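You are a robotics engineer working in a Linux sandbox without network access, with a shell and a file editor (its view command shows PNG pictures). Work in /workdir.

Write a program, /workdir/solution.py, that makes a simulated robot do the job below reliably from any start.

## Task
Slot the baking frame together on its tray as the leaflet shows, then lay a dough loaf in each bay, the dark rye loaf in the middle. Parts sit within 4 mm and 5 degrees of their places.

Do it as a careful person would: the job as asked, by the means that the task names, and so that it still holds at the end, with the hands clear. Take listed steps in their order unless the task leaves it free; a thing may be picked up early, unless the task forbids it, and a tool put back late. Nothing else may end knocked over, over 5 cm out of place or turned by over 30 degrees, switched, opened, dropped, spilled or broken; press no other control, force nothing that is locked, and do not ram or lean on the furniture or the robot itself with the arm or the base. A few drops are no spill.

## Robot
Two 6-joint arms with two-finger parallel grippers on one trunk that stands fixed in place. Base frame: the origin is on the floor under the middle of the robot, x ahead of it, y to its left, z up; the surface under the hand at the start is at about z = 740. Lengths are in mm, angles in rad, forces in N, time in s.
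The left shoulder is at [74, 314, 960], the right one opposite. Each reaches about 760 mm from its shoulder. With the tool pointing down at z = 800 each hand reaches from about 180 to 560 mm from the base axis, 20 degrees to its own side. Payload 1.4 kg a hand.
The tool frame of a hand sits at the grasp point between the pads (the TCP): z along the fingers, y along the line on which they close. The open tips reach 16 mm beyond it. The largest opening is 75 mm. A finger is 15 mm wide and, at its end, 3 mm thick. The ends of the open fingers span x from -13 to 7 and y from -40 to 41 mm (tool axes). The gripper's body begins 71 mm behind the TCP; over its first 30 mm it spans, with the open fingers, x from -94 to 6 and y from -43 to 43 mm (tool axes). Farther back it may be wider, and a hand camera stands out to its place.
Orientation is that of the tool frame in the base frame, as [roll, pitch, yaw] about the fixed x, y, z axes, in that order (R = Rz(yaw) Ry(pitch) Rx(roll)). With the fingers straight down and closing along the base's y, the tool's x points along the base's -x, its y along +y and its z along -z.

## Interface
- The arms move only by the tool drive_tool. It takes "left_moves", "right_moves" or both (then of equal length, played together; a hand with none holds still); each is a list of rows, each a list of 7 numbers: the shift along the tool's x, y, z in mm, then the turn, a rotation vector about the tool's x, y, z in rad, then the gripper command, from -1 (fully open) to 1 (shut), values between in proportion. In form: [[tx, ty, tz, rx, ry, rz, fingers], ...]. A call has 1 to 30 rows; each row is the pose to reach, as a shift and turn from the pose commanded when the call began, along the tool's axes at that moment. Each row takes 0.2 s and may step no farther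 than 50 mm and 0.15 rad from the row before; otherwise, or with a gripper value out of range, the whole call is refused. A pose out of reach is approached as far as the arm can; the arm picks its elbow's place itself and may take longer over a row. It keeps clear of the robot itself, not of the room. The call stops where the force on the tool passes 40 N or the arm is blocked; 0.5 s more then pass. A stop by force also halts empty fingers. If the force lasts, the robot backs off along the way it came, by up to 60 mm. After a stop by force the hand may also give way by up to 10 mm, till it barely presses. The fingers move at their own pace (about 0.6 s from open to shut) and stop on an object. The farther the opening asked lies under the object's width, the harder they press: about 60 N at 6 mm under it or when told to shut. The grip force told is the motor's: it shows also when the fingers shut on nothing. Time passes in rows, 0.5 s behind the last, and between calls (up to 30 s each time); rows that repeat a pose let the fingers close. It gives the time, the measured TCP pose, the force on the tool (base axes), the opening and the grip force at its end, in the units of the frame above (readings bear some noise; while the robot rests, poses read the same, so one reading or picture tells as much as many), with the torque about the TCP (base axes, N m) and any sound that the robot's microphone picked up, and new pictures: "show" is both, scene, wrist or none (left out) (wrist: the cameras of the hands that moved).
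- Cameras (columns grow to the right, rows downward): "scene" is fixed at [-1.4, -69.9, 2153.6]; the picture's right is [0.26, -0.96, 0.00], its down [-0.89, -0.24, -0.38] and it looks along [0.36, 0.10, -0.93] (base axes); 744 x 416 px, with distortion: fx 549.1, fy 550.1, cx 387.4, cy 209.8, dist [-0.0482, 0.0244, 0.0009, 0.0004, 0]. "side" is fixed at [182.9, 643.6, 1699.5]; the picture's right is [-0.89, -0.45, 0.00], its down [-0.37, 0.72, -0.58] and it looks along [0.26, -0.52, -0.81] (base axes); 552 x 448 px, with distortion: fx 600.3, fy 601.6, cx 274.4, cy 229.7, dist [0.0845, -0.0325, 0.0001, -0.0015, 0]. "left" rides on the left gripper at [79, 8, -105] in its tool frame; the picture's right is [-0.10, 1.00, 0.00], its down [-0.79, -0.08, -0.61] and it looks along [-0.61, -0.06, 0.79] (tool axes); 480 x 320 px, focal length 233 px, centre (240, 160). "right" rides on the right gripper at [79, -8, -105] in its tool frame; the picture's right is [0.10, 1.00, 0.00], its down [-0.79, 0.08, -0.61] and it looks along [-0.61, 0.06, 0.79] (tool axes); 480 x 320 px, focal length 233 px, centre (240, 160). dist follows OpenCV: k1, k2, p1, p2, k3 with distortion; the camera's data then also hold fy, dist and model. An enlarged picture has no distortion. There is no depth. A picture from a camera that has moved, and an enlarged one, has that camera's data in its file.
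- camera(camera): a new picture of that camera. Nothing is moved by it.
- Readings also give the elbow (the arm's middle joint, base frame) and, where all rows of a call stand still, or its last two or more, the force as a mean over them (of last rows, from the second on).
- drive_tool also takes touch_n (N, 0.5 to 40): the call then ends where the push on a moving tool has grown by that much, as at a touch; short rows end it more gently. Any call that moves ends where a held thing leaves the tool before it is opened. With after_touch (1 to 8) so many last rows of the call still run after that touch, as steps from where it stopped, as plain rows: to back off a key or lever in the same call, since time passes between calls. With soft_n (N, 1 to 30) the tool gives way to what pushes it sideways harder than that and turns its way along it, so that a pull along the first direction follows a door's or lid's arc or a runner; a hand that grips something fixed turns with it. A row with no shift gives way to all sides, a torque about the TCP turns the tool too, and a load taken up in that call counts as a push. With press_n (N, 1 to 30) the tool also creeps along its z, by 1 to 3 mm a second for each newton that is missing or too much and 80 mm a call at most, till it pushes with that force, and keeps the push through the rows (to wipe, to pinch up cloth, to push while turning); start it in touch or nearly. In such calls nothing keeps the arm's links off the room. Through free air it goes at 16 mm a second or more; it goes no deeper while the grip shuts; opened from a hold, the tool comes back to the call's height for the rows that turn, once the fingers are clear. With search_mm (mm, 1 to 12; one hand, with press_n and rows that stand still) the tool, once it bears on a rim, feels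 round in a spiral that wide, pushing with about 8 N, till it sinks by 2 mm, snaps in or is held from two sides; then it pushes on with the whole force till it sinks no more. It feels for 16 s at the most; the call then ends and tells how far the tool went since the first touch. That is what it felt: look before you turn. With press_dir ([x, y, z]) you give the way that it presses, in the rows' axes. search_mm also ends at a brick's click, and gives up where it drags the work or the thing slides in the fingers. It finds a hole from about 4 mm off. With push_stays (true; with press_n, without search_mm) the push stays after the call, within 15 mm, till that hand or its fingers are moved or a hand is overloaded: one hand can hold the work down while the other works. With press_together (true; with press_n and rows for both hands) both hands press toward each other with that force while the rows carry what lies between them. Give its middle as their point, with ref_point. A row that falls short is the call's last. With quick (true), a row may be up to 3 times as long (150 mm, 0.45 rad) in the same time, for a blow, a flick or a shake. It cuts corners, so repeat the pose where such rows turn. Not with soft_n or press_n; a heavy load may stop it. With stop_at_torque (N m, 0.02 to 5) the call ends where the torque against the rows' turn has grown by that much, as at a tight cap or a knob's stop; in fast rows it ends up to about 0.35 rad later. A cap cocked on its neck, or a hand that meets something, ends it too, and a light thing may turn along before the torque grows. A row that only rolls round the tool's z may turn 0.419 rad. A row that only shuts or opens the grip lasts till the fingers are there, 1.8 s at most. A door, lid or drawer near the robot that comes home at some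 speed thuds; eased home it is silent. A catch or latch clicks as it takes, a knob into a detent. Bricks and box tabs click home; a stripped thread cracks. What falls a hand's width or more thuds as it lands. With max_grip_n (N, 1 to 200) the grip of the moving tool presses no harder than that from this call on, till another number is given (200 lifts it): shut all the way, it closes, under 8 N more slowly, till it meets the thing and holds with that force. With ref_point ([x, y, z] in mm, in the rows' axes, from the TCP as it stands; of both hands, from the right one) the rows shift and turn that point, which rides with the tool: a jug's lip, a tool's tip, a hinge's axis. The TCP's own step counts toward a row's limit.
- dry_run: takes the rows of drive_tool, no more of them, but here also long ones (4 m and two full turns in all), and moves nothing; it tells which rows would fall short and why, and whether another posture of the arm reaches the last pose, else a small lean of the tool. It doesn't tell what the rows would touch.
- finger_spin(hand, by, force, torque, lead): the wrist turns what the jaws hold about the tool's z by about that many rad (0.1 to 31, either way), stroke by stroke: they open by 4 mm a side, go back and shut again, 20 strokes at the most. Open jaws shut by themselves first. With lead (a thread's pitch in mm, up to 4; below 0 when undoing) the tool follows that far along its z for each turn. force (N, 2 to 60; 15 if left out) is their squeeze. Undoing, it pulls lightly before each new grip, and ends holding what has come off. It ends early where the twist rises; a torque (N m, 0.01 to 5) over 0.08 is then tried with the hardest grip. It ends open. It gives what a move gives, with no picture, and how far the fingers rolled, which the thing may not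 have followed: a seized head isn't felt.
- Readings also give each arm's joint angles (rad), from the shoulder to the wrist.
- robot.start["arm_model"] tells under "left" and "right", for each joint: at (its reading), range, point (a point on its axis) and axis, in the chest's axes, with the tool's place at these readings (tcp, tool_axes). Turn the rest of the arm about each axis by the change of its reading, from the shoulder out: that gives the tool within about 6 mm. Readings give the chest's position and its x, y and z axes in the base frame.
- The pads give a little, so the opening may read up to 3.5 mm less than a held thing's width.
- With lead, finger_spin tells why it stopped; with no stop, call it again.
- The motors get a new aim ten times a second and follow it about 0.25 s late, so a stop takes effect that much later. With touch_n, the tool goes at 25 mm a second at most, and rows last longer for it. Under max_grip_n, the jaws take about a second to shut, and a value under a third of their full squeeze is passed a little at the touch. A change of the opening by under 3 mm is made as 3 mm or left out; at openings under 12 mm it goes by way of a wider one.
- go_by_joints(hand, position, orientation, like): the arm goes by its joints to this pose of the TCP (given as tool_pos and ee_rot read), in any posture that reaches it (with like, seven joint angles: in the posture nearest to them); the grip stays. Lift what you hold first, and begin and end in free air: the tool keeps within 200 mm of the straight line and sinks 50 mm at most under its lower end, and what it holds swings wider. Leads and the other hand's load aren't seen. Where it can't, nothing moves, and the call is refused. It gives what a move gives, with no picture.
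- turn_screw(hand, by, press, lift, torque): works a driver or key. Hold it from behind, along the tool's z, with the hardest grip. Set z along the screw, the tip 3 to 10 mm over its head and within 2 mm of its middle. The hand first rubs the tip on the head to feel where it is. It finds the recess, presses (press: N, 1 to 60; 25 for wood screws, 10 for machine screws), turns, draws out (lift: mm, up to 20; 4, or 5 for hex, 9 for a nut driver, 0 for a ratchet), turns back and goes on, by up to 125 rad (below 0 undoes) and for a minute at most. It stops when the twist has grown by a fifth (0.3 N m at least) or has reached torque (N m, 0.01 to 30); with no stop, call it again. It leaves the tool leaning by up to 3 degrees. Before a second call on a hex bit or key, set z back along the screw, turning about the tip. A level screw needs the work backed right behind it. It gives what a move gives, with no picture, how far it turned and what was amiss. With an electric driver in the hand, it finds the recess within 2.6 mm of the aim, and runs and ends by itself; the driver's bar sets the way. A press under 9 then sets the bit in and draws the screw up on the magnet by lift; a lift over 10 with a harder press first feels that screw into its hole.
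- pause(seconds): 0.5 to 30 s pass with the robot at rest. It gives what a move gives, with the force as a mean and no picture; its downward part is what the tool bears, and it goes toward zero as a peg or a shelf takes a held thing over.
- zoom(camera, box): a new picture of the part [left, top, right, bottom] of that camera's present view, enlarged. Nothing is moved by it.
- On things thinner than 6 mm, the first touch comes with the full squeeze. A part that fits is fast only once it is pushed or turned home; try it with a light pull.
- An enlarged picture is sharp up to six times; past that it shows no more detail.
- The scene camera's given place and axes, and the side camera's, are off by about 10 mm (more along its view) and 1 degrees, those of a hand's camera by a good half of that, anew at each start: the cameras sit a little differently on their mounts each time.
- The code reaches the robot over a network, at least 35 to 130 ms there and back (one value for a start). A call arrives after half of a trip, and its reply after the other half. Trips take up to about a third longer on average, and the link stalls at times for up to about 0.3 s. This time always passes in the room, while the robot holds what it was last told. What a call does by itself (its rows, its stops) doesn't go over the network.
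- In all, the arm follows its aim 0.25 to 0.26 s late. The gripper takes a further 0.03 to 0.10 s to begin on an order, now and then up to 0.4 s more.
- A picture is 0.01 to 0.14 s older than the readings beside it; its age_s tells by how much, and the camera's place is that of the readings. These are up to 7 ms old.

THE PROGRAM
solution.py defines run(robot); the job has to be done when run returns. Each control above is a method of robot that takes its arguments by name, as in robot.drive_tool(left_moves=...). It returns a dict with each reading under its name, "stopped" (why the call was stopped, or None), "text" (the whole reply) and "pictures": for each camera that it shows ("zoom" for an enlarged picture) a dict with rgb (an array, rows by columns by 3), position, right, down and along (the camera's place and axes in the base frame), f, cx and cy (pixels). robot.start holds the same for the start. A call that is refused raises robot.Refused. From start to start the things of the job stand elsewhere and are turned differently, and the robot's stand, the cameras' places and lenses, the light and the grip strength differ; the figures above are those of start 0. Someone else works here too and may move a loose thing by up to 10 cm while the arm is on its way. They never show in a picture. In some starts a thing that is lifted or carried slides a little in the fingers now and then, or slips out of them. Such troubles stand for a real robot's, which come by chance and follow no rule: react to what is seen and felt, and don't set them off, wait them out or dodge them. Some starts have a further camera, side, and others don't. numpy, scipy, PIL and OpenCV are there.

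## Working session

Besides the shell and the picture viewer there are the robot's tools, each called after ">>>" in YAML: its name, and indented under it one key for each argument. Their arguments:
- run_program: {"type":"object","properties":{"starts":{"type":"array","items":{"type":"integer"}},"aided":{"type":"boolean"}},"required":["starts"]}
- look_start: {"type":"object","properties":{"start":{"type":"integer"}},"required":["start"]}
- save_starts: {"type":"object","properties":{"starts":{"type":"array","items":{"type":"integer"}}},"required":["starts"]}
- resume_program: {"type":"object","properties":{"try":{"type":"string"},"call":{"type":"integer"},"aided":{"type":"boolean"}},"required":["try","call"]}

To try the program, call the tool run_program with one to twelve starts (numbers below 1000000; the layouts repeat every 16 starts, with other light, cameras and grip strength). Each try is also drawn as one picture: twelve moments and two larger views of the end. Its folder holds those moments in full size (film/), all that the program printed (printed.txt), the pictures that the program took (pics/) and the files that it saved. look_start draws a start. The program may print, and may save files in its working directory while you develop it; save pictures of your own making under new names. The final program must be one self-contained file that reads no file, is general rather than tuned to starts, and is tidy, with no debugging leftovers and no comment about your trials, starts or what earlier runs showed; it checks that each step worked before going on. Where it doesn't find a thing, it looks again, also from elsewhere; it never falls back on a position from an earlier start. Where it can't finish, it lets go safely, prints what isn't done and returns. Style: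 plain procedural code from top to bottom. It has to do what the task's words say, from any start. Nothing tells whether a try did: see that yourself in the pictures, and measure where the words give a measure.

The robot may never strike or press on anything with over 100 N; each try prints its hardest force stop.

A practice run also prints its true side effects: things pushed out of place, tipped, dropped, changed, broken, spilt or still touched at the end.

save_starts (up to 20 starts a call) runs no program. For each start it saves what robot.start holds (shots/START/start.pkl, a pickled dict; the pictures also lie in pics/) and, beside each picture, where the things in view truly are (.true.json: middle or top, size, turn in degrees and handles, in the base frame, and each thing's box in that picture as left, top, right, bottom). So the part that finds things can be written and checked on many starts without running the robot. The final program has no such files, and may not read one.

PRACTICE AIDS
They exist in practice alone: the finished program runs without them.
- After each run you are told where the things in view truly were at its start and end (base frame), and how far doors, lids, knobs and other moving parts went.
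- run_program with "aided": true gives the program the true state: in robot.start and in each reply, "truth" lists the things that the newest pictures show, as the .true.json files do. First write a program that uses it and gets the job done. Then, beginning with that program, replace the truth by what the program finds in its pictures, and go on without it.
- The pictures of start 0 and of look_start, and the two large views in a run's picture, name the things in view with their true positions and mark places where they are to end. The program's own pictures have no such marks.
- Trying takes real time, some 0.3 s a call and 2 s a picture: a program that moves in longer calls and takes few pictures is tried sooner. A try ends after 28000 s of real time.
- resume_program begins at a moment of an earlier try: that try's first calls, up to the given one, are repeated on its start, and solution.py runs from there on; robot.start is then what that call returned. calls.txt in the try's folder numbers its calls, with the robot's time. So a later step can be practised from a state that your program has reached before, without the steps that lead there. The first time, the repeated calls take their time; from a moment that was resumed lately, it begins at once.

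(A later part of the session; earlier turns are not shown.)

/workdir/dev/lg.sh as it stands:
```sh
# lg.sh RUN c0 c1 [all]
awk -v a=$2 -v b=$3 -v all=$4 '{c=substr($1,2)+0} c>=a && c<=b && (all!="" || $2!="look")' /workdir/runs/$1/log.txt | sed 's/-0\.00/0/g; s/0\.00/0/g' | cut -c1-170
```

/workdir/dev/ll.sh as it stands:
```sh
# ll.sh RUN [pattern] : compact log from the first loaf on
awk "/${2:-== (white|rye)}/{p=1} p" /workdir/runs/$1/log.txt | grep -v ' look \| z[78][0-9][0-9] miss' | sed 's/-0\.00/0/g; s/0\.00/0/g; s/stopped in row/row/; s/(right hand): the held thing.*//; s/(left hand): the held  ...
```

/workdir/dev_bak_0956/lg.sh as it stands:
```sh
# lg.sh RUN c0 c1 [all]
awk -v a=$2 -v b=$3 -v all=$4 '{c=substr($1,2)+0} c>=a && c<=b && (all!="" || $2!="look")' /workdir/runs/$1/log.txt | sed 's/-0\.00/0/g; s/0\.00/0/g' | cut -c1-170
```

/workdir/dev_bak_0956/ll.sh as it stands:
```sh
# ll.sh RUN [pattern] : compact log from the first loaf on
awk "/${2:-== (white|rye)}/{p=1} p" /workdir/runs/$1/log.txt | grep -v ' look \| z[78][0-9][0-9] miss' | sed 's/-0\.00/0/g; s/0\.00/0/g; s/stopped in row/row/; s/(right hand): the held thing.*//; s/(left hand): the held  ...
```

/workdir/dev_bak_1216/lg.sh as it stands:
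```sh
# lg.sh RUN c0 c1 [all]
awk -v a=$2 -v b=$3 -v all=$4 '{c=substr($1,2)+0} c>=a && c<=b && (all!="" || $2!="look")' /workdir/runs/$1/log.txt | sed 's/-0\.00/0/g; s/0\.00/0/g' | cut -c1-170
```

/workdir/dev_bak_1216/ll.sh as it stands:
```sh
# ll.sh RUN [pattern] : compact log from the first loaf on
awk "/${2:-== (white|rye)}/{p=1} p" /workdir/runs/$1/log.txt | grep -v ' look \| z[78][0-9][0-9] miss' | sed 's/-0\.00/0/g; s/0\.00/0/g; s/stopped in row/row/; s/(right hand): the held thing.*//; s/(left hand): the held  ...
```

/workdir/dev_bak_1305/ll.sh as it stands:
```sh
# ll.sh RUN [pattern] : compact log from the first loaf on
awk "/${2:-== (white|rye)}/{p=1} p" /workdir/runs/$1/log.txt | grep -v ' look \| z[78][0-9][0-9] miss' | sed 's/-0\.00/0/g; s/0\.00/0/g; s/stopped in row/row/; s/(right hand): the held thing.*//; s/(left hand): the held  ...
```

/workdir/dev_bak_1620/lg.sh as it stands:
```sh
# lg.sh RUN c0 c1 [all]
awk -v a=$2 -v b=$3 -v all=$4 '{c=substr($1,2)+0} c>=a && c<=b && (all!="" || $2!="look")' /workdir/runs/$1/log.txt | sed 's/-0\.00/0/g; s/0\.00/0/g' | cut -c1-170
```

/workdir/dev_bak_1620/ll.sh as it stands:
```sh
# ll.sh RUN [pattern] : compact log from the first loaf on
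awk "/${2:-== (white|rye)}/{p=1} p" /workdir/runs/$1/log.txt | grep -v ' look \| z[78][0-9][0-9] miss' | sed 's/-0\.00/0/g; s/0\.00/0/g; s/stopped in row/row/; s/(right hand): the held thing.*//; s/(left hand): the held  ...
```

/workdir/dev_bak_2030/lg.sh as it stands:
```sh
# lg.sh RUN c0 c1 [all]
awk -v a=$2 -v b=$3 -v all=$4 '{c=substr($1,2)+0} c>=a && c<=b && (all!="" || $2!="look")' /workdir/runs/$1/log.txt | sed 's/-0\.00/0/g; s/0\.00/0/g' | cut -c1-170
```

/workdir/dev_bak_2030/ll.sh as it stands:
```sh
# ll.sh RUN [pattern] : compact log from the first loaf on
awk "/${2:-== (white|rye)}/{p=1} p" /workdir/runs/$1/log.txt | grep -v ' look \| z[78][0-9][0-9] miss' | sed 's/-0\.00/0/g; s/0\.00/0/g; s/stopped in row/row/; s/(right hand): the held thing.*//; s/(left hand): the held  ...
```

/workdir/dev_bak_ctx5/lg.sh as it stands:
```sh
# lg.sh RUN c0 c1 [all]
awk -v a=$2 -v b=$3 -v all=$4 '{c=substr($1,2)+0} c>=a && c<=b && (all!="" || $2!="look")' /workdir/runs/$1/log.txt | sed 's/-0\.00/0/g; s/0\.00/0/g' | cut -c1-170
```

>>> run_program:
  starts: [129,132,135,138,133,168]
  aided: true

```text
start 129: the program ran to its end; ended at 1911 s after 991 calls; force stops 0; side effects: none; picture: runs/072_start129/film.png
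truly, at the start (base frame, mm): frame baking tray middle [383.0, -108.0, 748.0], turned 87.0 degrees; long frame side middle [520.0, -115.0, 767.0], turned -93.0 degrees; long frame side middle [574.0, -4.0, 767.0], turned -92.0 degrees; frame cross board middle [338.0, 110.0, 767.0], turned -3.0 degrees; frame cross board middle [522.0, 191.0, 767.0], turned 3.0 degrees; frame cross board middle [405.0, 241.0, 767.0], turned -4.0 degrees; frame cross board middle [452.0, 332.0, 767.0], turned 26.0 degrees; rye dough loaf middle [285.0, -390.0, 765.0], turned 112.0 degrees; white dough loaf middle [482.0, -369.0, 771.0], turned -120.0 degrees; white dough loaf middle [626.0, -378.0, 765.0], turned 159.0 degrees; floured loaf board middle [454.0, -412.0, 746.0], turned -82.0 degrees
truly, at the end (base frame, mm): frame baking tray middle [383.0, -108.0, 748.0], turned 87.0 degrees; long frame side middle [320.0, -103.0, 771.0], turned -93.0 degrees; long frame side middle [447.0, -111.0, 771.0], turned -93.0 degrees; frame cross board middle [376.0, -238.0, 771.0], turned -3.0 degrees; frame cross board middle [381.0, -151.0, 772.0], turned -3.0 degrees; frame cross board middle [386.0, -63.0, 771.0], turned 177.0 degrees; frame cross board middle [391.0, 24.0, 771.0], turned -4.0 degrees; rye dough loaf middle [381.0, -105.0, 763.0], turned 177.0 degrees; white dough loaf middle [389.0, -19.0, 763.0], turned 177.0 degrees; white dough loaf middle [378.0, -195.0, 763.0], turned 177.0 degrees; floured loaf board middle [454.0, -412.0, 746.0], turned -82.0 degrees
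The frame is together and the loaves are in their bays.
calls 991 real 1588

start 132: the program ran to its end; ended at 2108 s after 1029 calls; force stops 0; side effects: frame loaf1 broken; picture: runs/072_start132/film.png
truly, at the start (base frame, mm): frame baking tray middle [310.0, -40.0, 748.0], turned 86.0 degrees; long frame side middle [450.0, 12.0, 767.0], turned -92.0 degrees; long frame side middle [488.0, 128.0, 767.0], turned -89.0 degrees; frame cross board middle [250.0, 223.0, 767.0], turned 7.0 degrees; frame cross board middle [350.0, 295.0, 767.0], turned 0.0 degrees; frame cross board middle [372.0, 331.0, 767.0], turned 2.0 degrees; frame cross board middle [419.0, 402.0, 767.0], turned -20.0 degrees; rye dough loaf middle [249.0, -459.0, 766.0], turned 13.0 degrees; white dough loaf middle [354.0, -340.0, 771.0], turned -85.0 degrees; white dough loaf middle [466.0, -346.0, 771.0], turned 139.0 degrees; floured loaf board middle [354.0, -340.0, 746.0], turned -80.0 degrees; baking frame leaflet middle [640.0, 24.0, 873.0], turned -87.0 degrees
truly, at the end (base frame, mm): frame baking tray middle [310.0, -39.0, 748.0], turned 86.0 degrees; long frame side middle [373.0, -46.0, 771.0], turned -94.0 degrees; long frame side middle [246.0, -37.0, 771.0], turned -94.0 degrees; frame cross board middle [301.0, -173.0, 771.0], turned -4.0 degrees; frame cross board middle [307.0, -85.0, 772.0], turned -4.0 degrees; frame cross board middle [319.0, 90.0, 771.0], turned -4.0 degrees; frame cross board middle [313.0, 2.0, 772.0], turned -4.0 degrees; rye dough loaf middle [310.0, -41.0, 763.0], turned -7.0 degrees; white dough loaf middle [315.0, 48.0, 763.0], turned -4.0 degrees; white dough loaf middle [303.0, -126.0, 763.0], turned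 176.0 degrees; floured loaf board middle [354.0, -340.0, 746.0], turned -80.0 degrees
The frame is together and the loaves are in their bays.
calls 1029 real 1745

start 135: the program ran to its end; ended at 2522 s after 1311 calls; force stops 0; side effects: none; picture: runs/072_start135/film.png
truly, at the start (base frame, mm): frame baking tray middle [373.0, -34.0, 748.0], turned 99.0 degrees; long frame side middle [548.0, -29.0, 767.0], turned -89.0 degrees; long frame side middle [592.0, 9.0, 767.0], turned -90.0 degrees; frame cross board middle [472.0, 168.0, 767.0], turned 0.0 degrees; frame cross board middle [504.0, 218.0, 767.0], turned -1.0 degrees; frame cross board middle [455.0, 285.0, 767.0], turned 3.0 degrees; frame cross board middle [408.0, 352.0, 767.0], turned -21.0 degrees; rye dough loaf middle [313.0, -433.0, 765.0], turned -123.0 degrees; white dough loaf middle [486.0, -382.0, 771.0], turned -95.0 degrees; white dough loaf middle [582.0, -447.0, 771.0], turned -79.0 degrees; floured loaf board middle [486.0, -382.0, 746.0], turned -90.0 degrees
truly, at the end (base frame, mm): frame baking tray middle [373.0, -34.0, 748.0], turned 99.0 degrees; long frame side middle [435.0, -24.0, 771.0], turned -81.0 degrees; long frame side middle [309.0, -43.0, 771.0], turned -81.0 degrees; frame cross board middle [392.0, -164.0, 771.0], turned 9.0 degrees; frame cross board middle [379.0, -78.0, 771.0], turned 9.0 degrees; frame cross board middle [352.0, 97.0, 772.0], turned -171.0 degrees; frame cross board middle [366.0, 10.0, 772.0], turned 9.0 degrees; rye dough loaf middle [373.0, -35.0, 762.0], turned 9.0 degrees; white dough loaf middle [360.0, 54.0, 763.0], turned -169.0 degrees; white dough loaf middle [387.0, -123.0, 763.0],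 turned 9.0 degrees; floured loaf board middle [486.0, -382.0, 746.0], turned -90.0 degrees
The frame is together and the loaves are in their bays.
calls 1311 real 2116

start 138: the program ran to its end; ended at 1549 s after 858 calls; force stops 0; side effects: none; picture: runs/072_start138/film.png
truly, at the start (base frame, mm): frame baking tray middle [369.0, -30.0, 748.0], turned -88.0 degrees; long frame side middle [499.0, -71.0, 767.0], turned -90.0 degrees; long frame side middle [539.0, -8.0, 767.0], turned -86.0 degrees; frame cross board middle [426.0, 176.0, 767.0], turned -1.0 degrees; frame cross board middle [383.0, 236.0, 767.0], turned -2.0 degrees; frame cross board middle [316.0, 285.0, 767.0], turned 2.0 degrees; frame cross board middle [398.0, 368.0, 767.0], turned 19.0 degrees; rye dough loaf middle [286.0, -309.0, 771.0], turned 141.0 degrees; white dough loaf middle [419.0, -330.0, 771.0], turned 13.0 degrees; white dough loaf middle [482.0, -445.0, 771.0], turned 102.0 degrees; floured loaf board middle [398.0, -379.0, 746.0], turned -88.0 degrees; baking frame leaflet middle [713.0, -117.0, 873.0], turned -103.0 degrees
truly, at the end (base frame, mm): frame baking tray middle [369.0, -30.0, 748.0], turned -88.0 degrees; long frame side middle [307.0, -32.0, 771.0], turned -88.0 degrees; long frame side middle [434.0, -28.0, 771.0], turned -88.0 degrees; frame cross board middle [374.0, -161.0, 771.0], turned 2.0 degrees; frame cross board middle [367.0, 102.0, 772.0], turned 2.0 degrees; frame cross board middle [372.0, -74.0, 771.0], turned 2.0 degrees; frame cross board middle [370.0, 15.0, 772.0], turned 2.0 degrees; rye dough loaf middle [368.0, -30.0, 763.0], turned -177.0 degrees; white dough loaf middle [365.0, 59.0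, 763.0], turned 4.0 degrees; white dough loaf middle [372.0, -119.0, 763.0], turned -178.0 degrees; floured loaf board middle [397.0, -379.0, 746.0], turned -88.0 degrees
The frame is together and the loaves are in their bays.
calls 858 real 1366

start 133: the program ran to its end; ended at 1919 s after 965 calls; force stops 0; side effects: none; picture: runs/072_start133/film.png
truly, at the start (base frame, mm): frame baking tray middle [415.0, -20.0, 748.0], turned -88.0 degrees; long frame side middle [549.0, -42.0, 767.0], turned -87.0 degrees; long frame side middle [629.0, -21.0, 767.0], turned -95.0 degrees; frame cross board middle [447.0, 189.0, 767.0], turned 6.0 degrees; frame cross board middle [392.0, 237.0, 767.0], turned 6.0 degrees; frame cross board middle [350.0, 284.0, 767.0], turned -6.0 degrees; frame cross board middle [588.0, 318.0, 767.0], turned 6.0 degrees; rye dough loaf middle [273.0, -378.0, 771.0], turned -68.0 degrees; white dough loaf middle [367.0, -387.0, 771.0], turned -60.0 degrees; white dough loaf middle [538.0, -321.0, 771.0], turned 61.0 degrees; floured loaf board middle [408.0, -358.0, 746.0], turned -72.0 degrees
truly, at the end (base frame, mm): frame baking tray middle [416.0, -20.0, 748.0], turned -88.0 degrees; long frame side middle [481.0, -18.0, 771.0], turned -88.0 degrees; long frame side middle [354.0, -21.0, 771.0], turned -88.0 degrees; frame cross board middle [421.0, -152.0, 772.0], turned 2.0 degrees; frame cross board middle [419.0, -64.0, 772.0], turned 2.0 degrees; frame cross board middle [416.0, 24.0, 771.0], turned 2.0 degrees; frame cross board middle [413.0, 112.0, 772.0], turned 2.0 degrees; rye dough loaf middle [417.0, -21.0, 763.0], turned 0.0 degrees; white dough loaf middle [417.0, -108.0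, 763.0], turned 2.0 degrees; white dough loaf middle [415.0, 67.0, 763.0], turned 0.0 degrees; floured loaf board middle [408.0, -358.0, 746.0], turned -72.0 degrees
The frame is together and the loaves are in their bays.
calls 965 real 1598

start 168: the program ran to its end; ended at 2088 s after 1053 calls; force stops 0; side effects: none; picture: runs/072_start168/film.png
truly, at the start (base frame, mm): frame baking tray middle [410.0, 50.0, 748.0], turned -90.0 degrees; long frame side middle [549.0, 40.0, 767.0], turned -89.0 degrees; long frame side middle [584.0, 86.0, 767.0], turned -91.0 degrees; frame cross board middle [386.0, 294.0, 767.0], turned 2.0 degrees; frame cross board middle [495.0, 340.0, 767.0], turned 3.0 degrees; frame cross board middle [413.0, 379.0, 767.0], turned 0.0 degrees; frame cross board middle [356.0, 475.0, 767.0], turned 10.0 degrees; rye dough loaf middle [258.0, -139.0, 759.0], turned 81.0 degrees; white dough loaf middle [470.0, -231.0, 771.0], turned 62.0 degrees; white dough loaf middle [576.0, -321.0, 771.0], turned 127.0 degrees; floured loaf board middle [461.0, -301.0, 746.0], turned -95.0 degrees
truly, at the end (base frame, mm): frame baking tray middle [410.0, 50.0, 748.0], turned -90.0 degrees; long frame side middle [347.0, 48.0, 771.0], turned -90.0 degrees; long frame side middle [474.0, 49.0, 771.0], turned -90.0 degrees; frame cross board middle [410.0, 181.0, 771.0], turned -179.0 degrees; frame cross board middle [411.0, 5.0, 772.0], turned 0.0 degrees; frame cross board middle [411.0, -83.0, 771.0], turned 0.0 degrees; frame cross board middle [411.0, 92.0, 772.0], turned 0.0 degrees; rye dough loaf middle [419.0, 48.0, 763.0], turned 180.0 degrees; white dough loaf middle [408.0, 138.0, 763.0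], turned -3.0 degrees; white dough loaf middle [411.0, -37.0, 763.0], turned 180.0 degrees
Not in place: the rye loaf +0 mm from the tray's middle.
calls 1053 real 1694
```

```bash
cd /workdir; sh dev/ll.sh 072_start132 '== white' 520; echo; sh dev/ll.sh 072_start168 '== rye' 330
```

```text
c321   white 88 R0(u3 t-0); gm 2.3; shut 42 w44.2 f5.9; LET FALL; DROPPED width 0.5; SEARCH; found white 0.6 0.5 (319.3 10.8 744.0) yaw 171.6; examined white 66/95 (319.3 15.5 764.9) yaw 172.2 tilt -11.2 -0.3; hover 14.2;
c348   nudge L5(u-0 t8)[-9.6 20.9 20.9 | -0 11.3 -2.1]; nudge miss [-0.1 -0.9 -1.8 | 0.4 0 0]; nudge miss [0.1 0.1 -0.3 | -0.6 -0.3 0.2]; STOPPED row 16; nudge miss [0.1 -0.5 -1.2 | -0.3 -0.7 -0.0]; nudge miss [0.4 0.8 0.6 | 0 0.3 0.0]; nudged [0.6 -0.3 1.4 | -0.1 0.2 0.1] w45.8; examined white 86/136 (321 34.7 759.0) yaw 176.9 tilt -3.5 2.4; hover 12.9;
c408   drag R4(u20 t8)[-1.4 -0.4 -0 | 0 0 -0.8]; gm 1.0; stray long 12/141 -> 122/140 [-0.1 4 0 | -0 -0 1.1]; stray cross 47/83 -> 70/72 [-1.9 -0.2 0 | 0 0 0.3]; before l(-0.5 -1.9 -0.4) l(0.3 -1.1 -0.1) c(-0.8 0.4 -0.5) c(-1.5 0.4 -0.3) c(-2.7 -0.3 -0.4) c(-2.1 0.1 -0.1) w(inf inf inf) r(inf inf inf) w(inf in; inspect l(-0.9 -1.9 -0.3) l(0.7 -1.7 -0.4) c(-0.5 0.3 -0.9) c(-1.6 0.1 -0.9) c(-2.2 -0.3 -0.6) c(-2 -0.1 -0.3) w(inf inf inf) r(inf inf inf) w(inf in;
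c465   aside L5(u-0 t-0) (360 160 740.0) yaw 0; SEARCH; examined white 91/125 (322.2 37.5 756.3) yaw 167.1 tilt -4.9 13.1; hover 8.8;
c481   nudge R5(u-0 t8)[-11.1 -1.1 12.3 | 13.5 4 -8.1]; nudge miss [0.4 -0.4 -0.8 | 0.3 0 0.0]; nudge miss [0.4 0.3 -1 | 0.1 -0 -0.1]; nudge miss [0.3 -0.4 -0.9 | 0.2 0 -0.2]; nudge miss [-0.1 -0.1 -1 | 0 0 -0.0]; nudged [-0 -0.7 0.4 | 0.3 -0 0.0] w48.0; examined white 93/126 (322.4 37.7 755.8) yaw 170.1 tilt -4.7 13.9; hover 8.4;
c535   drag R13(u-35 t16)[-2.3 1.1 -0 | 0 0 -0.4]; gm 2.1; before l(-1.1 -2 -0.2) l(-0.9 -1 -0.0) c(-1.5 1.3 -0.3) c(-2 1.8 -0.0) c(-1.8 0.7 -0.2) c(-1.4 0.4 -0.3) w(inf inf inf) r(inf inf inf) w(inf inf inf); inspect l(-0.9 -1.2 -0.1) l(-0.7 -0.9 -0.2) c(-0.6 1.1 -0.2) c(-1 0.9 -0.2) c(-1.3 0.5 -0.1) c(-1 0.1 -0.2) w(inf inf inf) r(inf inf inf) w(inf inf i;
c594   nudge R6(u-0 t8)[-10.9 -1.7 12.2 | 16 6.5 -4.7]; nudge miss [0.1 -0.1 -1.2 | 0.3 0.1 0.1]; STOPPED row 17; nudge miss [0.3 -0.4 -1.3 | 0.4 -0.2 -0.0]; STOPPED row 16; nudge miss [0.1 -0.5 -1.8 | 0.3 0 0.1]; STOPPED row 16; nudge miss [-0.1 0.4 -1.7 | -0.1 -0.5 -0.1]; STOPPED row 16; nudged [-0.2 -1.2 -0.7 | 0.4 -0.3 0.0] w46.6; examined white 121/134 (311.9 33.7 753.6) yaw 176.4 tilt -0.1 -0.7; hover 9.5;
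c659   drag R0(u20 t-0)[-1.2 3.6 0 | 0 0 -0.1]; gm 0.6; stray cross 61/127 -> 102/133 [-2.4 -0.1 0 | -0 0 0.0]; stray cross 36/83 -> 57/84 [3 -0 0 | 0 0 -0.1]; before l(-0.5 -3.5 -1.2) l(-0.1 -3 -1.2) c(-0.2 0.9 -0.2) c(-2.5 -0.2 -0.2) c(-4.4 -0.4 -0.2) c(-6 -0.2 -0.2) w(inf inf inf) r(inf inf inf) w(inf inf; inspect l(-0.1 -2.8 -0.8) l(-0.6 -2.7 -0.9) c(-0.3 0.8 0.2) c(-2.2 -0 0.1) c(-3.5 -0.2 0.1) c(-4.6 -0.2 0.1) w(inf inf inf) r(inf inf inf) w(inf inf ;
c705   drag R1(u20 t-0)[-4.6 -0.2 0 | 0 0 0.0]; gm 2.4; stray long 17/137 -> 119/135 [0.7 1.9 0 | 0 0 1.0]; before l(0 -0.6 0.1) l(-0 -0.1 0.2) c(-0.5 0.6 0.1) c(-0.9 0.4 0.2) c(-0.6 -0 -0.0) c(0.2 0.1 -0.1) w(inf inf inf) r(inf inf inf) w(inf inf inf); inspect l(-0.1 -1 0.0) l(0.4 -1 -0.0) c(-0.6 0.2 -0.1) c(-1.2 0 -0.2) c(-1.2 -0.2 -0.2) c(-0.6 -0.1 -0.3) w(inf inf inf) r(inf inf inf) w(inf inf inf;
c743   nudge R5(u5 t8)[-1.1 4.1 10.3 | 0.2 1.9 2.5]; nudge miss [-0.2 0.4 -1.5 | 0 -0.3 -0.0]; nudge miss [0.1 0.8 -1 | -0.3 -0.2 0.0]; STOPPED row 16; nudge miss [-0 -0.1 -0.5 | -0 -0.2 -0.1]; STOPPED row 16; nudge miss [0.5 0.3 -2.1 | 0.5 -0.6 -0.0]; STOPPED row 16; nudged [0.2 0 0.3 | 0.8 -0.9 0.3] w46.1; examined white 112/134 (311.8 34.7 750.5) yaw 175.1 tilt -1.6 8.1; hover 5.3;
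c801   aside R5(u-0 t-0) (450 -80 740.0) yaw 90; gm 1.4; shut 42 w43 f3.4; skim inf; in hand [0.3 0.4 1.7 | -0 1.8 0.6] w43 f3.3; left at [0.1 -6 5.1 | 11.2 -2.8 2.2]; examined white 133/133 (458.5 -81.1 748.2) yaw -87.8 tilt -1.1 0.0; hover 7.5;
c833   turn over R1(u-20 t8) (480 -80 740.0) yaw 90; gm 1.8; shut 42 w43 f3.0; examined white 133/133 (480.7 -72.7 738.7) yaw -89.6 tilt -1.6 -1.0; hover -2.3;
c866   white 88 R0(u3 t-0); gm 1.8; STOPPED row 6; shut 42 w42 f1.0; tightened 38.8 w41.5 f4.6; in hand [-2.5 -0.1 0.3 | 0 2.5 -0.1] w41.5 f4.7; stray cross 31/55 -> 31/55 [0 0 0 | 0 0 -0.0]; left at [-0.2 2.3 -0 | 0 0 -1.5];
c894   rye 0 R0(u3 t-0); gm 1.4; shut 42 w45.6 f3.7; LET FALL; DROPPED width 0.0; SEARCH; found rye 0.7 0.6 (296.7 -43.4 744.0) yaw 170.8; examined rye 97/101 (297.3 -44.3 745.0) yaw 170.8 tilt 7 0.6; hover -3.2;
c920   white -88 R2(u1 t-8); gm 0.6; shut 42 w43.7 f6.0; in hand [-1.3 0.1 3.2 | -0 0.3 0.5] w43.7 f5.8; left at [0.2 -2 -0 | 0 0 0.1]; before l(0 -0.7 0.1) l(-0.5 -0.4 0.2) c(-0.8 0.5 0.2) c(-0.5 0.8 0.2) c(-0.2 0 0.2) c(0.1 0.2 0.1) w(1.2 0.4 2.0) r(6.8 -4.9 -4.1) w(0.2 -1.9 0.3); inspect l(-0.3 -0.6 0.2) l(-0.7 -0.8 0.1) c(-0.8 0.4 0.3) c(-0.6 0.8 0.1) c(-0.2 0.2 0.2) c(-0.1 0.2 -0.0) w(1 -0.8 1.2) r(6.8 -4.9 -3.8) w(0.2 -1.7 ;
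c963   nudge R5(u-0 t8)[6.8 -5.5 -0 | 0 0 -3.9]; nudge miss [-0 0.1 -1 | 0.4 -0.4 0.0]; nudge miss [-0.3 0.8 -1.2 | -0.2 -0 0.0]; STOPPED row 16; nudge miss [-0.2 -0.1 -1.4 | 0 -0.1 -0.0]; nudge miss [0.4 0.5 -0.1 | -0.1 -0 -0.1]; STOPPED row 16; nudged [0.9 -1.2 2.7 | 0.6 -0.5 -0.2] w46.3; examined rye 113/115 (303.9 -51.6 744.9) yaw 171.7 tilt 4.5 0.4; hover -1.8; before l(-0.9 -0.5 0.1) l(-0.5 -0 0.1) c(-0.7 2.2 0.3) c(-0.4 1.7 0.1) c(-0.3 1.3 0.2) c(-0.2 0.9 -0.0) w(0.8 0.5 2.3) r(-1.5 1.7 -3.4) w(0.1 -1.7 -0; 



c544   rye 0 L1(u5 t8); gm 0.7; shut 42 w42.8 f9.2; LET FALL; DROPPED width 0.0; SEARCH; found rye 0.8 0.7 (427.2 77.7 744.0) yaw -1.1; examined rye 131/136 (428.7 78 742.5) yaw -1.7 tilt 0.3 1.4; hover -1.7;
c575   white -88 R1(u6 t16); gm 2.1; shut 42 w43.9 f7.0; in hand [0.9 0.1 -0.9 | -0 0.3 0.5] w43.9 f6.5; left at [1.6 -0.3 0 | 0 0 -0.1]; before l(-0.2 0 0.2) l(1.6 0 0.2) c(-0.6 -0 -0.6) c(-0.1 -0.8 -0.7) c(0.3 -1 -0.6) c(-0.2 -1.3 -0.7) w(-4.2 -1.4 -3.7) r(-5.2 -6.8 -1.3) w(1.4 -1 -0.; inspect l(-0.1 -0.5 0.2) l(1.6 -0.2 0.2) 
c630   nudge L5(u5 t8)[-4.4 -0.8 -0 | 0 0 -2.7]; nudge miss [0.7 -0.1 -1.6 | -0.4 -0.1 0.2]; STOPPED row 16; nudged [-1.2 0.3 -0 | -0.5 -0.1 0.2] w46.6;
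c651   nudge L6(u-0 t8)[-5.2 -6 -0 | 0 0 -0.7]; nudge miss [-0.2 -0.4 -1.1 | -0.1 -0.2 0.0]; STOPPED row 17; nudge miss [1.8 -0.9 -1.2 | -0.5 0 0.3]; nudge miss [-0.1 -0.6 -1.3 | -0.5 -0.8 0.0]; STOPPED row 16; nudge miss [-0.4 0.6 0.2 | 0.1 0.1 -0.4]; STOPPED row 16; nudged [-0.1 0.4 0.6 | 0.2 1.4 -0.3] w46.4; before l(0.2 -0.3
c716   nudge L6(u5 t8)[-2.1 -0.6 0 | 0 0 -4.3]; nudge miss [1.2 0.6 -1.3 | -0.3 0.5 0.1]; STOPPED row 16; nudged [0.2 -0.4 -0.2 | -0.1 0.5 0.1] w46.4;
c736   nudge L5(u5 t8)[-5.3 -0.7 0 | 0 0 1.8]; nudge miss [-0.6 -0.1 0.2 | -0.1 -0.2 -0.2]; STOPPED row 16; nudged [0.4 0.3 0.4 | 0 1.2 0.0] w46.6; before l(0.4 -0 0.3) l(0.1 0 0.3) c(-0.2 0.4 0.2) c(-0.4 0.2 0.2) c(0.2 -0.8 0.1) c(0.2 -1 0.2) w(-1.2 -0.7 -4.3) r(-4.4 -1.4 1.8) w(-0.6 -1.1 -1.4); inspect l(0.4 -0.5 0.3) l(0.2 -0
c772   nudge L6(u5 t8)[-0.6 -0.1 -0 | 0 0 -4.9]; nudge miss [0.7 0.4 -1.9 | -0.3 0.2 0.0]; STOPPED row 16; nudged [-0.6 0.4 0.1 | -0.3 0 0.0] w46.4;
c788   nudge L6(u5 t8)[-4.2 -1 -0 | 0 0 1.5]; nudge miss [0.3 -0.3 -1 | -0 -0 -0.0]; STOPPED row 15; nudged [-0.6 0.9 1.2 | -0.2 1 0.0] w46.0; before l(0.2 -0 0.3) l(-0.2 0 0.4) c(-0.3 0 0.3) c(-0.5 0.1 0.3) c(0 -0.9 0.3) c(0 -0.9 0.2) w(0.3 -0.2 -3.9) r(-3.8 -1.2 1.6) w(-0.7 -1 -1.3); inspect l(0.6 -0.1 0.3) l(0.3 0.3 0.3) c(0 
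c826   nudge L6(u5 t8)[1 0.7 -0 | 0 0 -3.9]; nudge miss [0.5 0.1 -1.5 | -0.3 0.2 0.1]; nudged [-0.4 0.3 -1.9 | -0.3 0.1 -0.4] w47.7;
c844   nudge L6(u-0 t8)[-3.3 -0.6 -0 | 0 0 1.0]; nudge miss [-0.4 -0.1 -1.1 | 0.1 0.3 -0.2]; nudged [-2.4 0.6 0.2 | 0.2 0.8 -0.1] w46.8; before l(0.4 0.2 0.4) l(0.1 0.4 0.3) c(0 -0.1 0.2) c(-0.2 -0.1 0.2) c(0.5 -0.5 0.3) c(0.4 -0.9 0.3) w(1.2 0.1 -2.7) r(-3.1 -1 1.3) w(-0.3 -0.7 -1.1); inspect l(0.5 -0.2 0.3) l(0.3 0.3 0.3) c(-0
c880   nudge L5(u5 t8)[8.5 0.1 0 | 0 0 0.5]; nudge miss [-0.3 -0.2 -0.7 | -0 -0.2 0.0]; STOPPED row 16; nudged [1.2 0.2 -2 | 0.1 -0.1 0.3] w46.8; examined rye 127/130 (415.2 70.7 744.9) yaw 0.1 tilt -5.2 -0.1; hover -2.2; before l(0.4 -0.6 0.2) l(-0.1 -0 0.2) c(-0.2 -0.1 0.3) c(-0.4 0.3 0.3) c(0.5 -0.6 0.2) c(0.1 -1.2 0.2) w(1.2
c931   nudge L5(u5 t8)[6.8 -0.4 -0 | 0 0 0.0]; nudge miss [0.2 -0.3 -0.7 | 0.2 -0.1 0.0]; nudged [2.7 0.5 1.8 | -0.7 -0.1 0.0] w46.0; before l(-0.3 -0.1 0.3) l(-0.5 -0.1 0.3) c(-0.2 0.8 0.3) c(-0.4 0.9 0.2) c(0 -0 0.3) c(-0 -0.6 0.2) w(1 -0.2 -2.6) r(6.7 -0.3 0.3) w(-0.4 -0.8 -1.4); inspect l(-0.7 -0.4 0.4) l(-1.2 -0 0.4) c(-0.3
c966   nudge L5(u5 t8)[6.6 -0.8 -0 | 0 0 -0.0]; nudge miss [0.4 0.1 -1.2 | -0.1 0.2 0.0]; STOPPED row 16; nudged [0.8 0.1 2.1 | -0.8 -0.4 0.5] w46.4; before l(-0.8 -0.1 0.4) l(-1.4 -0 0.4) c(-0.3 1.3 0.3) c(-0.6 1.3 0.3) c(-0.1 0.3 0.3) c(0.3 -0.2 0.3) w(1.2 -0.1 -2.7) r(6.4 0.3 0.6) w(-0.2 -0.7 -1; inspect l(-0.8 -0.4 0.4) l(-1
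c1006   nudge L5(u5 t8)[6.3 -0.5 -0 | 0 0 0.7]; nudge miss [0.1 0 -0 | -0 0.1 -0.0]; STOPPED row 15; nudged [2.2 1.1 1.5 | 0.2 0.7 -0.2] w45.1; examined rye 131/134 (431.8 68.1 744.6) yaw 0.2 tilt -4.1 -1.0; hover -1.8; before l(-0.7 -1.1 0.3) l(-1.5 -0.3 0.4) c(-0.6 1.2 0.4) c(-0.9 1.6 0.4) c(-0.2 0.9 0.4) c(0.6 0.7 0.5) w(1.4 
```

```bash
cd /workdir; python - <<'E'
import pickle,numpy as np
M,L=pickle.load(open('runs/072_start168/log.pkl','rb'))
last=None
for l in L:
    if l['c']>560 and l['truth']:
        g=lambda n:[(t.get('centre') or t.get('middle'),t.get('yaw')) for t in l['truth'] if n in t['name']]
        r=g('rye');tr=g('tray')
        e=[T for k,T,h in l['things'] if k=='rye'];t=[T for k,T,h in l['things'] if k=='tray']
        if r and e and tr:
            s='true %s yaw %s | est %s pitch %.1f'%(np.array(r[0][0])-np.array(tr[0][0]),r[0][1],((e[0][:3,3]+19*e[0][:3,2])-t[0][:3,3]-[0,0,8]).round(1),np.degrees(e[0][2,0]))
            if s!=last: print(l['c'],s)
            last=s
E
sh dev/lg.sh 072_start168 860 882 1
```

```text
580 true [ 5.  7. 15.] yaw 178.0 | est [ 5.5  6.9 15. ] pitch 0.0
592 true [ 5.  7. 15.] yaw 178.0 | est [ 5.3  6.8 15. ] pitch -0.0
597 true [ 5.  7. 15.] yaw 178.0 | est [ 5.3  7.  15. ] pitch -0.0
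603 true [ 5.  7. 15.] yaw 178.0 | est [ 5.3  6.9 15. ] pitch -0.0
610 true [ 5.  7. 15.] yaw 178.0 | est [ 5.2  6.9 15. ] pitch -0.0
620 true [ 5.  7. 15.] yaw 178.0 | est [ 5.6  6.7 15. ] pitch -0.0
626 true [ 5.  7. 15.] yaw 178.0 | est [ 5.7  6.7 15. ] pitch -0.0
632 true [ 5.  7. 15.] yaw 178.0 | est [ 5.2  6.6 15. ] pitch -0.0
638 true [ 5.  7. 15.] yaw 178.0 | est [ 5.2  6.5 15. ] pitch -0.0
654 true [ 5.  7. 15.] yaw 178.0 | est [ 5.3  6.7 15. ] pitch -0.0
657 true [ 5.  7. 15.] yaw 178.0 | est [ 5.5  6.7 15. ] pitch 0.0
666 true [ 5.  7. 15.] yaw 178.0 | est [ 5.4  6.7 15. ] pitch 0.0
677 true [ 5.  7. 15.] yaw 178.0 | est [ 5.9  4.  15. ] pitch 0.0
687 true [ 5.  7. 15.] yaw 178.0 | est [ 6.   2.8 15. ] pitch 0.0
705 true [ 2.  0. 15.] yaw -179.0 | est [ 6.5  2.5 15. ] pitch 0.0
712 true [ 2.  0. 15.] yaw -179.0 | est [ 5.4  2.  15. ] pitch 0.0
718 true [ 2.  0. 15.] yaw -179.0 | est [ 5.3  1.4 15. ] pitch 0.0
723 true [ 2.  0. 15.] yaw -179.0 | est [ 5.3  1.3 15. ] pitch 0.0
739 true [ 2.  0. 15.] yaw -179.0 | est [ 4.8  1.3 15. ] pitch 0.0
744 true [ 2.  0. 15.] yaw -179.0 | est [ 4.4  1.4 15. ] pitch 0.0
761 true [-3.  0. 15.] yaw -179.0 | est [ 5.5  1.6 15. ] pitch 0.0
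768 true [-3.  0. 15.] yaw -179.0 | est [ 4.6  1.4 15. ] pitch 0.0
774 true [-3.  0. 15.] yaw -179.0 | est [ 4.2  1.1 15. ] pitch 0.0
791 true [-3.  0. 15.] yaw -179.0 | est [ 4.  1. 15.] pitch 0.0
796 true [-3.  0. 15.] yaw -179.0 | est [ 3.9  1.2 15. ] pitch 0.0
815 true [-7.  0. 15.] yaw -179.0 | est [ 4.6  1.4 15. ] pitch 0.0
822 true [-7.  0. 15.] yaw -179.0 | est [ 3.4  1.2 15. ] pitch 0.0
828 true [-7.  0. 15.] yaw -179.0 | est [ 3.3  1.  15. ] pitch 0.0
833 true [-7.  0. 15.] yaw -179.0 | est [ 3.3  0.9 15. ] pitch 0.0
846 true [-7.  0. 15.] yaw -179.0 | est [ 3.2  0.8 15. ] pitch 0.0
850 true [-7.  0. 15.] yaw -179.0 | est [ 3.1  1.  15. ] pitch 0.0
870 true [-8.  0. 15.] yaw -179.0 | est [ 3.8  1.3 15. ] pitch 0.0
876 true [-8.  0. 15.] yaw -179.0 | est [ 3.   1.2 15. ] pitch 0.0
882 true [-8.  0. 15.] yaw -179.0 | est [-8.5  0.4 15. ] pitch 0.0
888 true [-8.  0. 15.] yaw -179.0 | est [-8.5  0.5 15. ] pitch 0.0
920 true [-8.  0. 15.] yaw -180.0 | est [-5.9  0.4 15. ] pitch -0.0
927 true [-8.  0. 15.] yaw -180.0 | est [-6.4  0.4 15. ] pitch -0.0
933 true [-8.  0. 15.] yaw -180.0 | est [-6.9  0.4 15. ] pitch -0.0
937 true [-8.  0. 15.] yaw -180.0 | est [-6.8  0.4 15. ] pitch -0.0
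956 true [-2. -1. 15.] yaw 180.0 | est [-6.1  0.3 15. ] pitch -0.0
962 true [-2. -1. 15.] yaw 180.0 | est [-6.9 -0.  15. ] pitch -0.0
968 true [-2. -1. 15.] yaw 180.0 | est [-6.5 -0.1 15. ] pitch -0.0
975 true [-2. -1. 15.] yaw 180.0 | est [-6.4 -0.2 15. ] pitch 0.0
995 true [ 5. -1. 15.] yaw 180.0 | est [-5.5 -0.2 15. ] pitch -0.0
1002 true [ 5. -1. 15.] yaw 180.0 | est [-6.5 -0.5 15. ] pitch -0.0
1008 true [ 5. -1. 15.] yaw 180.0 | est [-6.2 -0.3 15. ] pitch 0.0
1011 true [ 5. -1. 15.] yaw 180.0 | est [-6.2  0.2 15. ] pitch 0.0
1042 true [ 9. -2. 15.] yaw 180.0 | est [10.3 -2.  15. ] pitch 0.0
1049 true [ 9. -2. 15.] yaw 180.0 | est [ 9.2 -2.2 15. ] pitch 0.0
c866 before  l(0.4 0.2 0.4) l(0.1 0.4 0.3) c(0.0 -0.1 0.2) c(-0.2 -0.1 0.2) c(0.5 -0.5 0.3) c(0.4 -0.9 0.3) w(1.2 0.1 -2.7) r(-3.1 -1.0 1.3) w(-0.3 -0.7 -1.1)
c870   look 451/490 625/688 495/549 l d[0.3 0.4 -0.2 | -0.01 -0.09 0] t:0.94
c876   look 455/494 376/394 485/515 r d[-0.3 0.2 -0.1 | 0 -0.04 -0.03] t:0.94
c880 inspect l(0.5 -0.2 0.3) l(0.3 0.3 0.3) c(-0.1 -0.4 0.3) c(-0.1 -0.3 0.2) c(0.5 -0.6 0.2) c(0.3 -1.0 0.2) w(1.3 0.2 -2.8) r(8.5 -0.3 0.7) w(-0.3 -0.8 -1.3)
c880 == nudge L5(u5 t8)[8.5 0.1 0.0 | 0 0 0.59]
c882   look 509/565 l d[-0.6 -0.1 -0.1 | -0.02 -0.10 -0.05]
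```

```bash
cd /workdir && wc -l dev/p*.py dev/dbg.py && cat dev/build.sh
```

```text
   220 dev/p1.py
   251 dev/p2.py
   183 dev/p3.py
   266 dev/p4.py
   485 dev/p5.py
   292 dev/p6.py
   757 dev/p7.py
    12 dev/pc.py
    60 dev/dbg.py
  2526 total
cd /workdir; if [ "$1" = final ]; then cat dev/p[0-9].py | grep -v '#DEV' > solution.py; else cat dev/p[0-9].py dev/dbg.py > solution.py; fi; [ "$1" = exp ] && cat dev/exp.py >> solution.py; python -c "import solution" && wc -l solution.py
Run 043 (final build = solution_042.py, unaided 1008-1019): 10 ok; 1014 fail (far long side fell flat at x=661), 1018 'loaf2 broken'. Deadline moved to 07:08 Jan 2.
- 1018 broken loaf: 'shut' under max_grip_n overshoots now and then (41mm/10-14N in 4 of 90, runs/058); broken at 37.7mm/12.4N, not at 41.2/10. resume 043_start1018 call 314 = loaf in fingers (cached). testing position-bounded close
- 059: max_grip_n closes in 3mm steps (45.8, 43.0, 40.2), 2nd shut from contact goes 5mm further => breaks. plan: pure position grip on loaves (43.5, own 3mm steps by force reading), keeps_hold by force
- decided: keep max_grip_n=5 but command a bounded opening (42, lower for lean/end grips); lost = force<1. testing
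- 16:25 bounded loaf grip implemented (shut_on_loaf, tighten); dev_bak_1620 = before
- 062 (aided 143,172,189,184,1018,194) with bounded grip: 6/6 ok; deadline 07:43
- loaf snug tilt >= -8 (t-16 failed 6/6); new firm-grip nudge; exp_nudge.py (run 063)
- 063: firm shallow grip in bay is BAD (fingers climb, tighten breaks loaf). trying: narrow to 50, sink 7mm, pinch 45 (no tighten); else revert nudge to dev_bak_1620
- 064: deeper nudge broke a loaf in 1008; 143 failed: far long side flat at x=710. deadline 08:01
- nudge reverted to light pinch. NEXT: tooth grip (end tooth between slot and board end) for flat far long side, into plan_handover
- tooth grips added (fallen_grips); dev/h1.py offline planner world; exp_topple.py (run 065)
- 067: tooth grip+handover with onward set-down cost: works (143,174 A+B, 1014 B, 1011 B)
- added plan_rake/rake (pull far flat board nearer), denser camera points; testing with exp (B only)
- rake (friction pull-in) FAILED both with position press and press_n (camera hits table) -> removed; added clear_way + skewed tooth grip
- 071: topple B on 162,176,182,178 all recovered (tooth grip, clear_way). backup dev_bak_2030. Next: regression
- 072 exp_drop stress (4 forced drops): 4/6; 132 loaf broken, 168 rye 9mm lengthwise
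```

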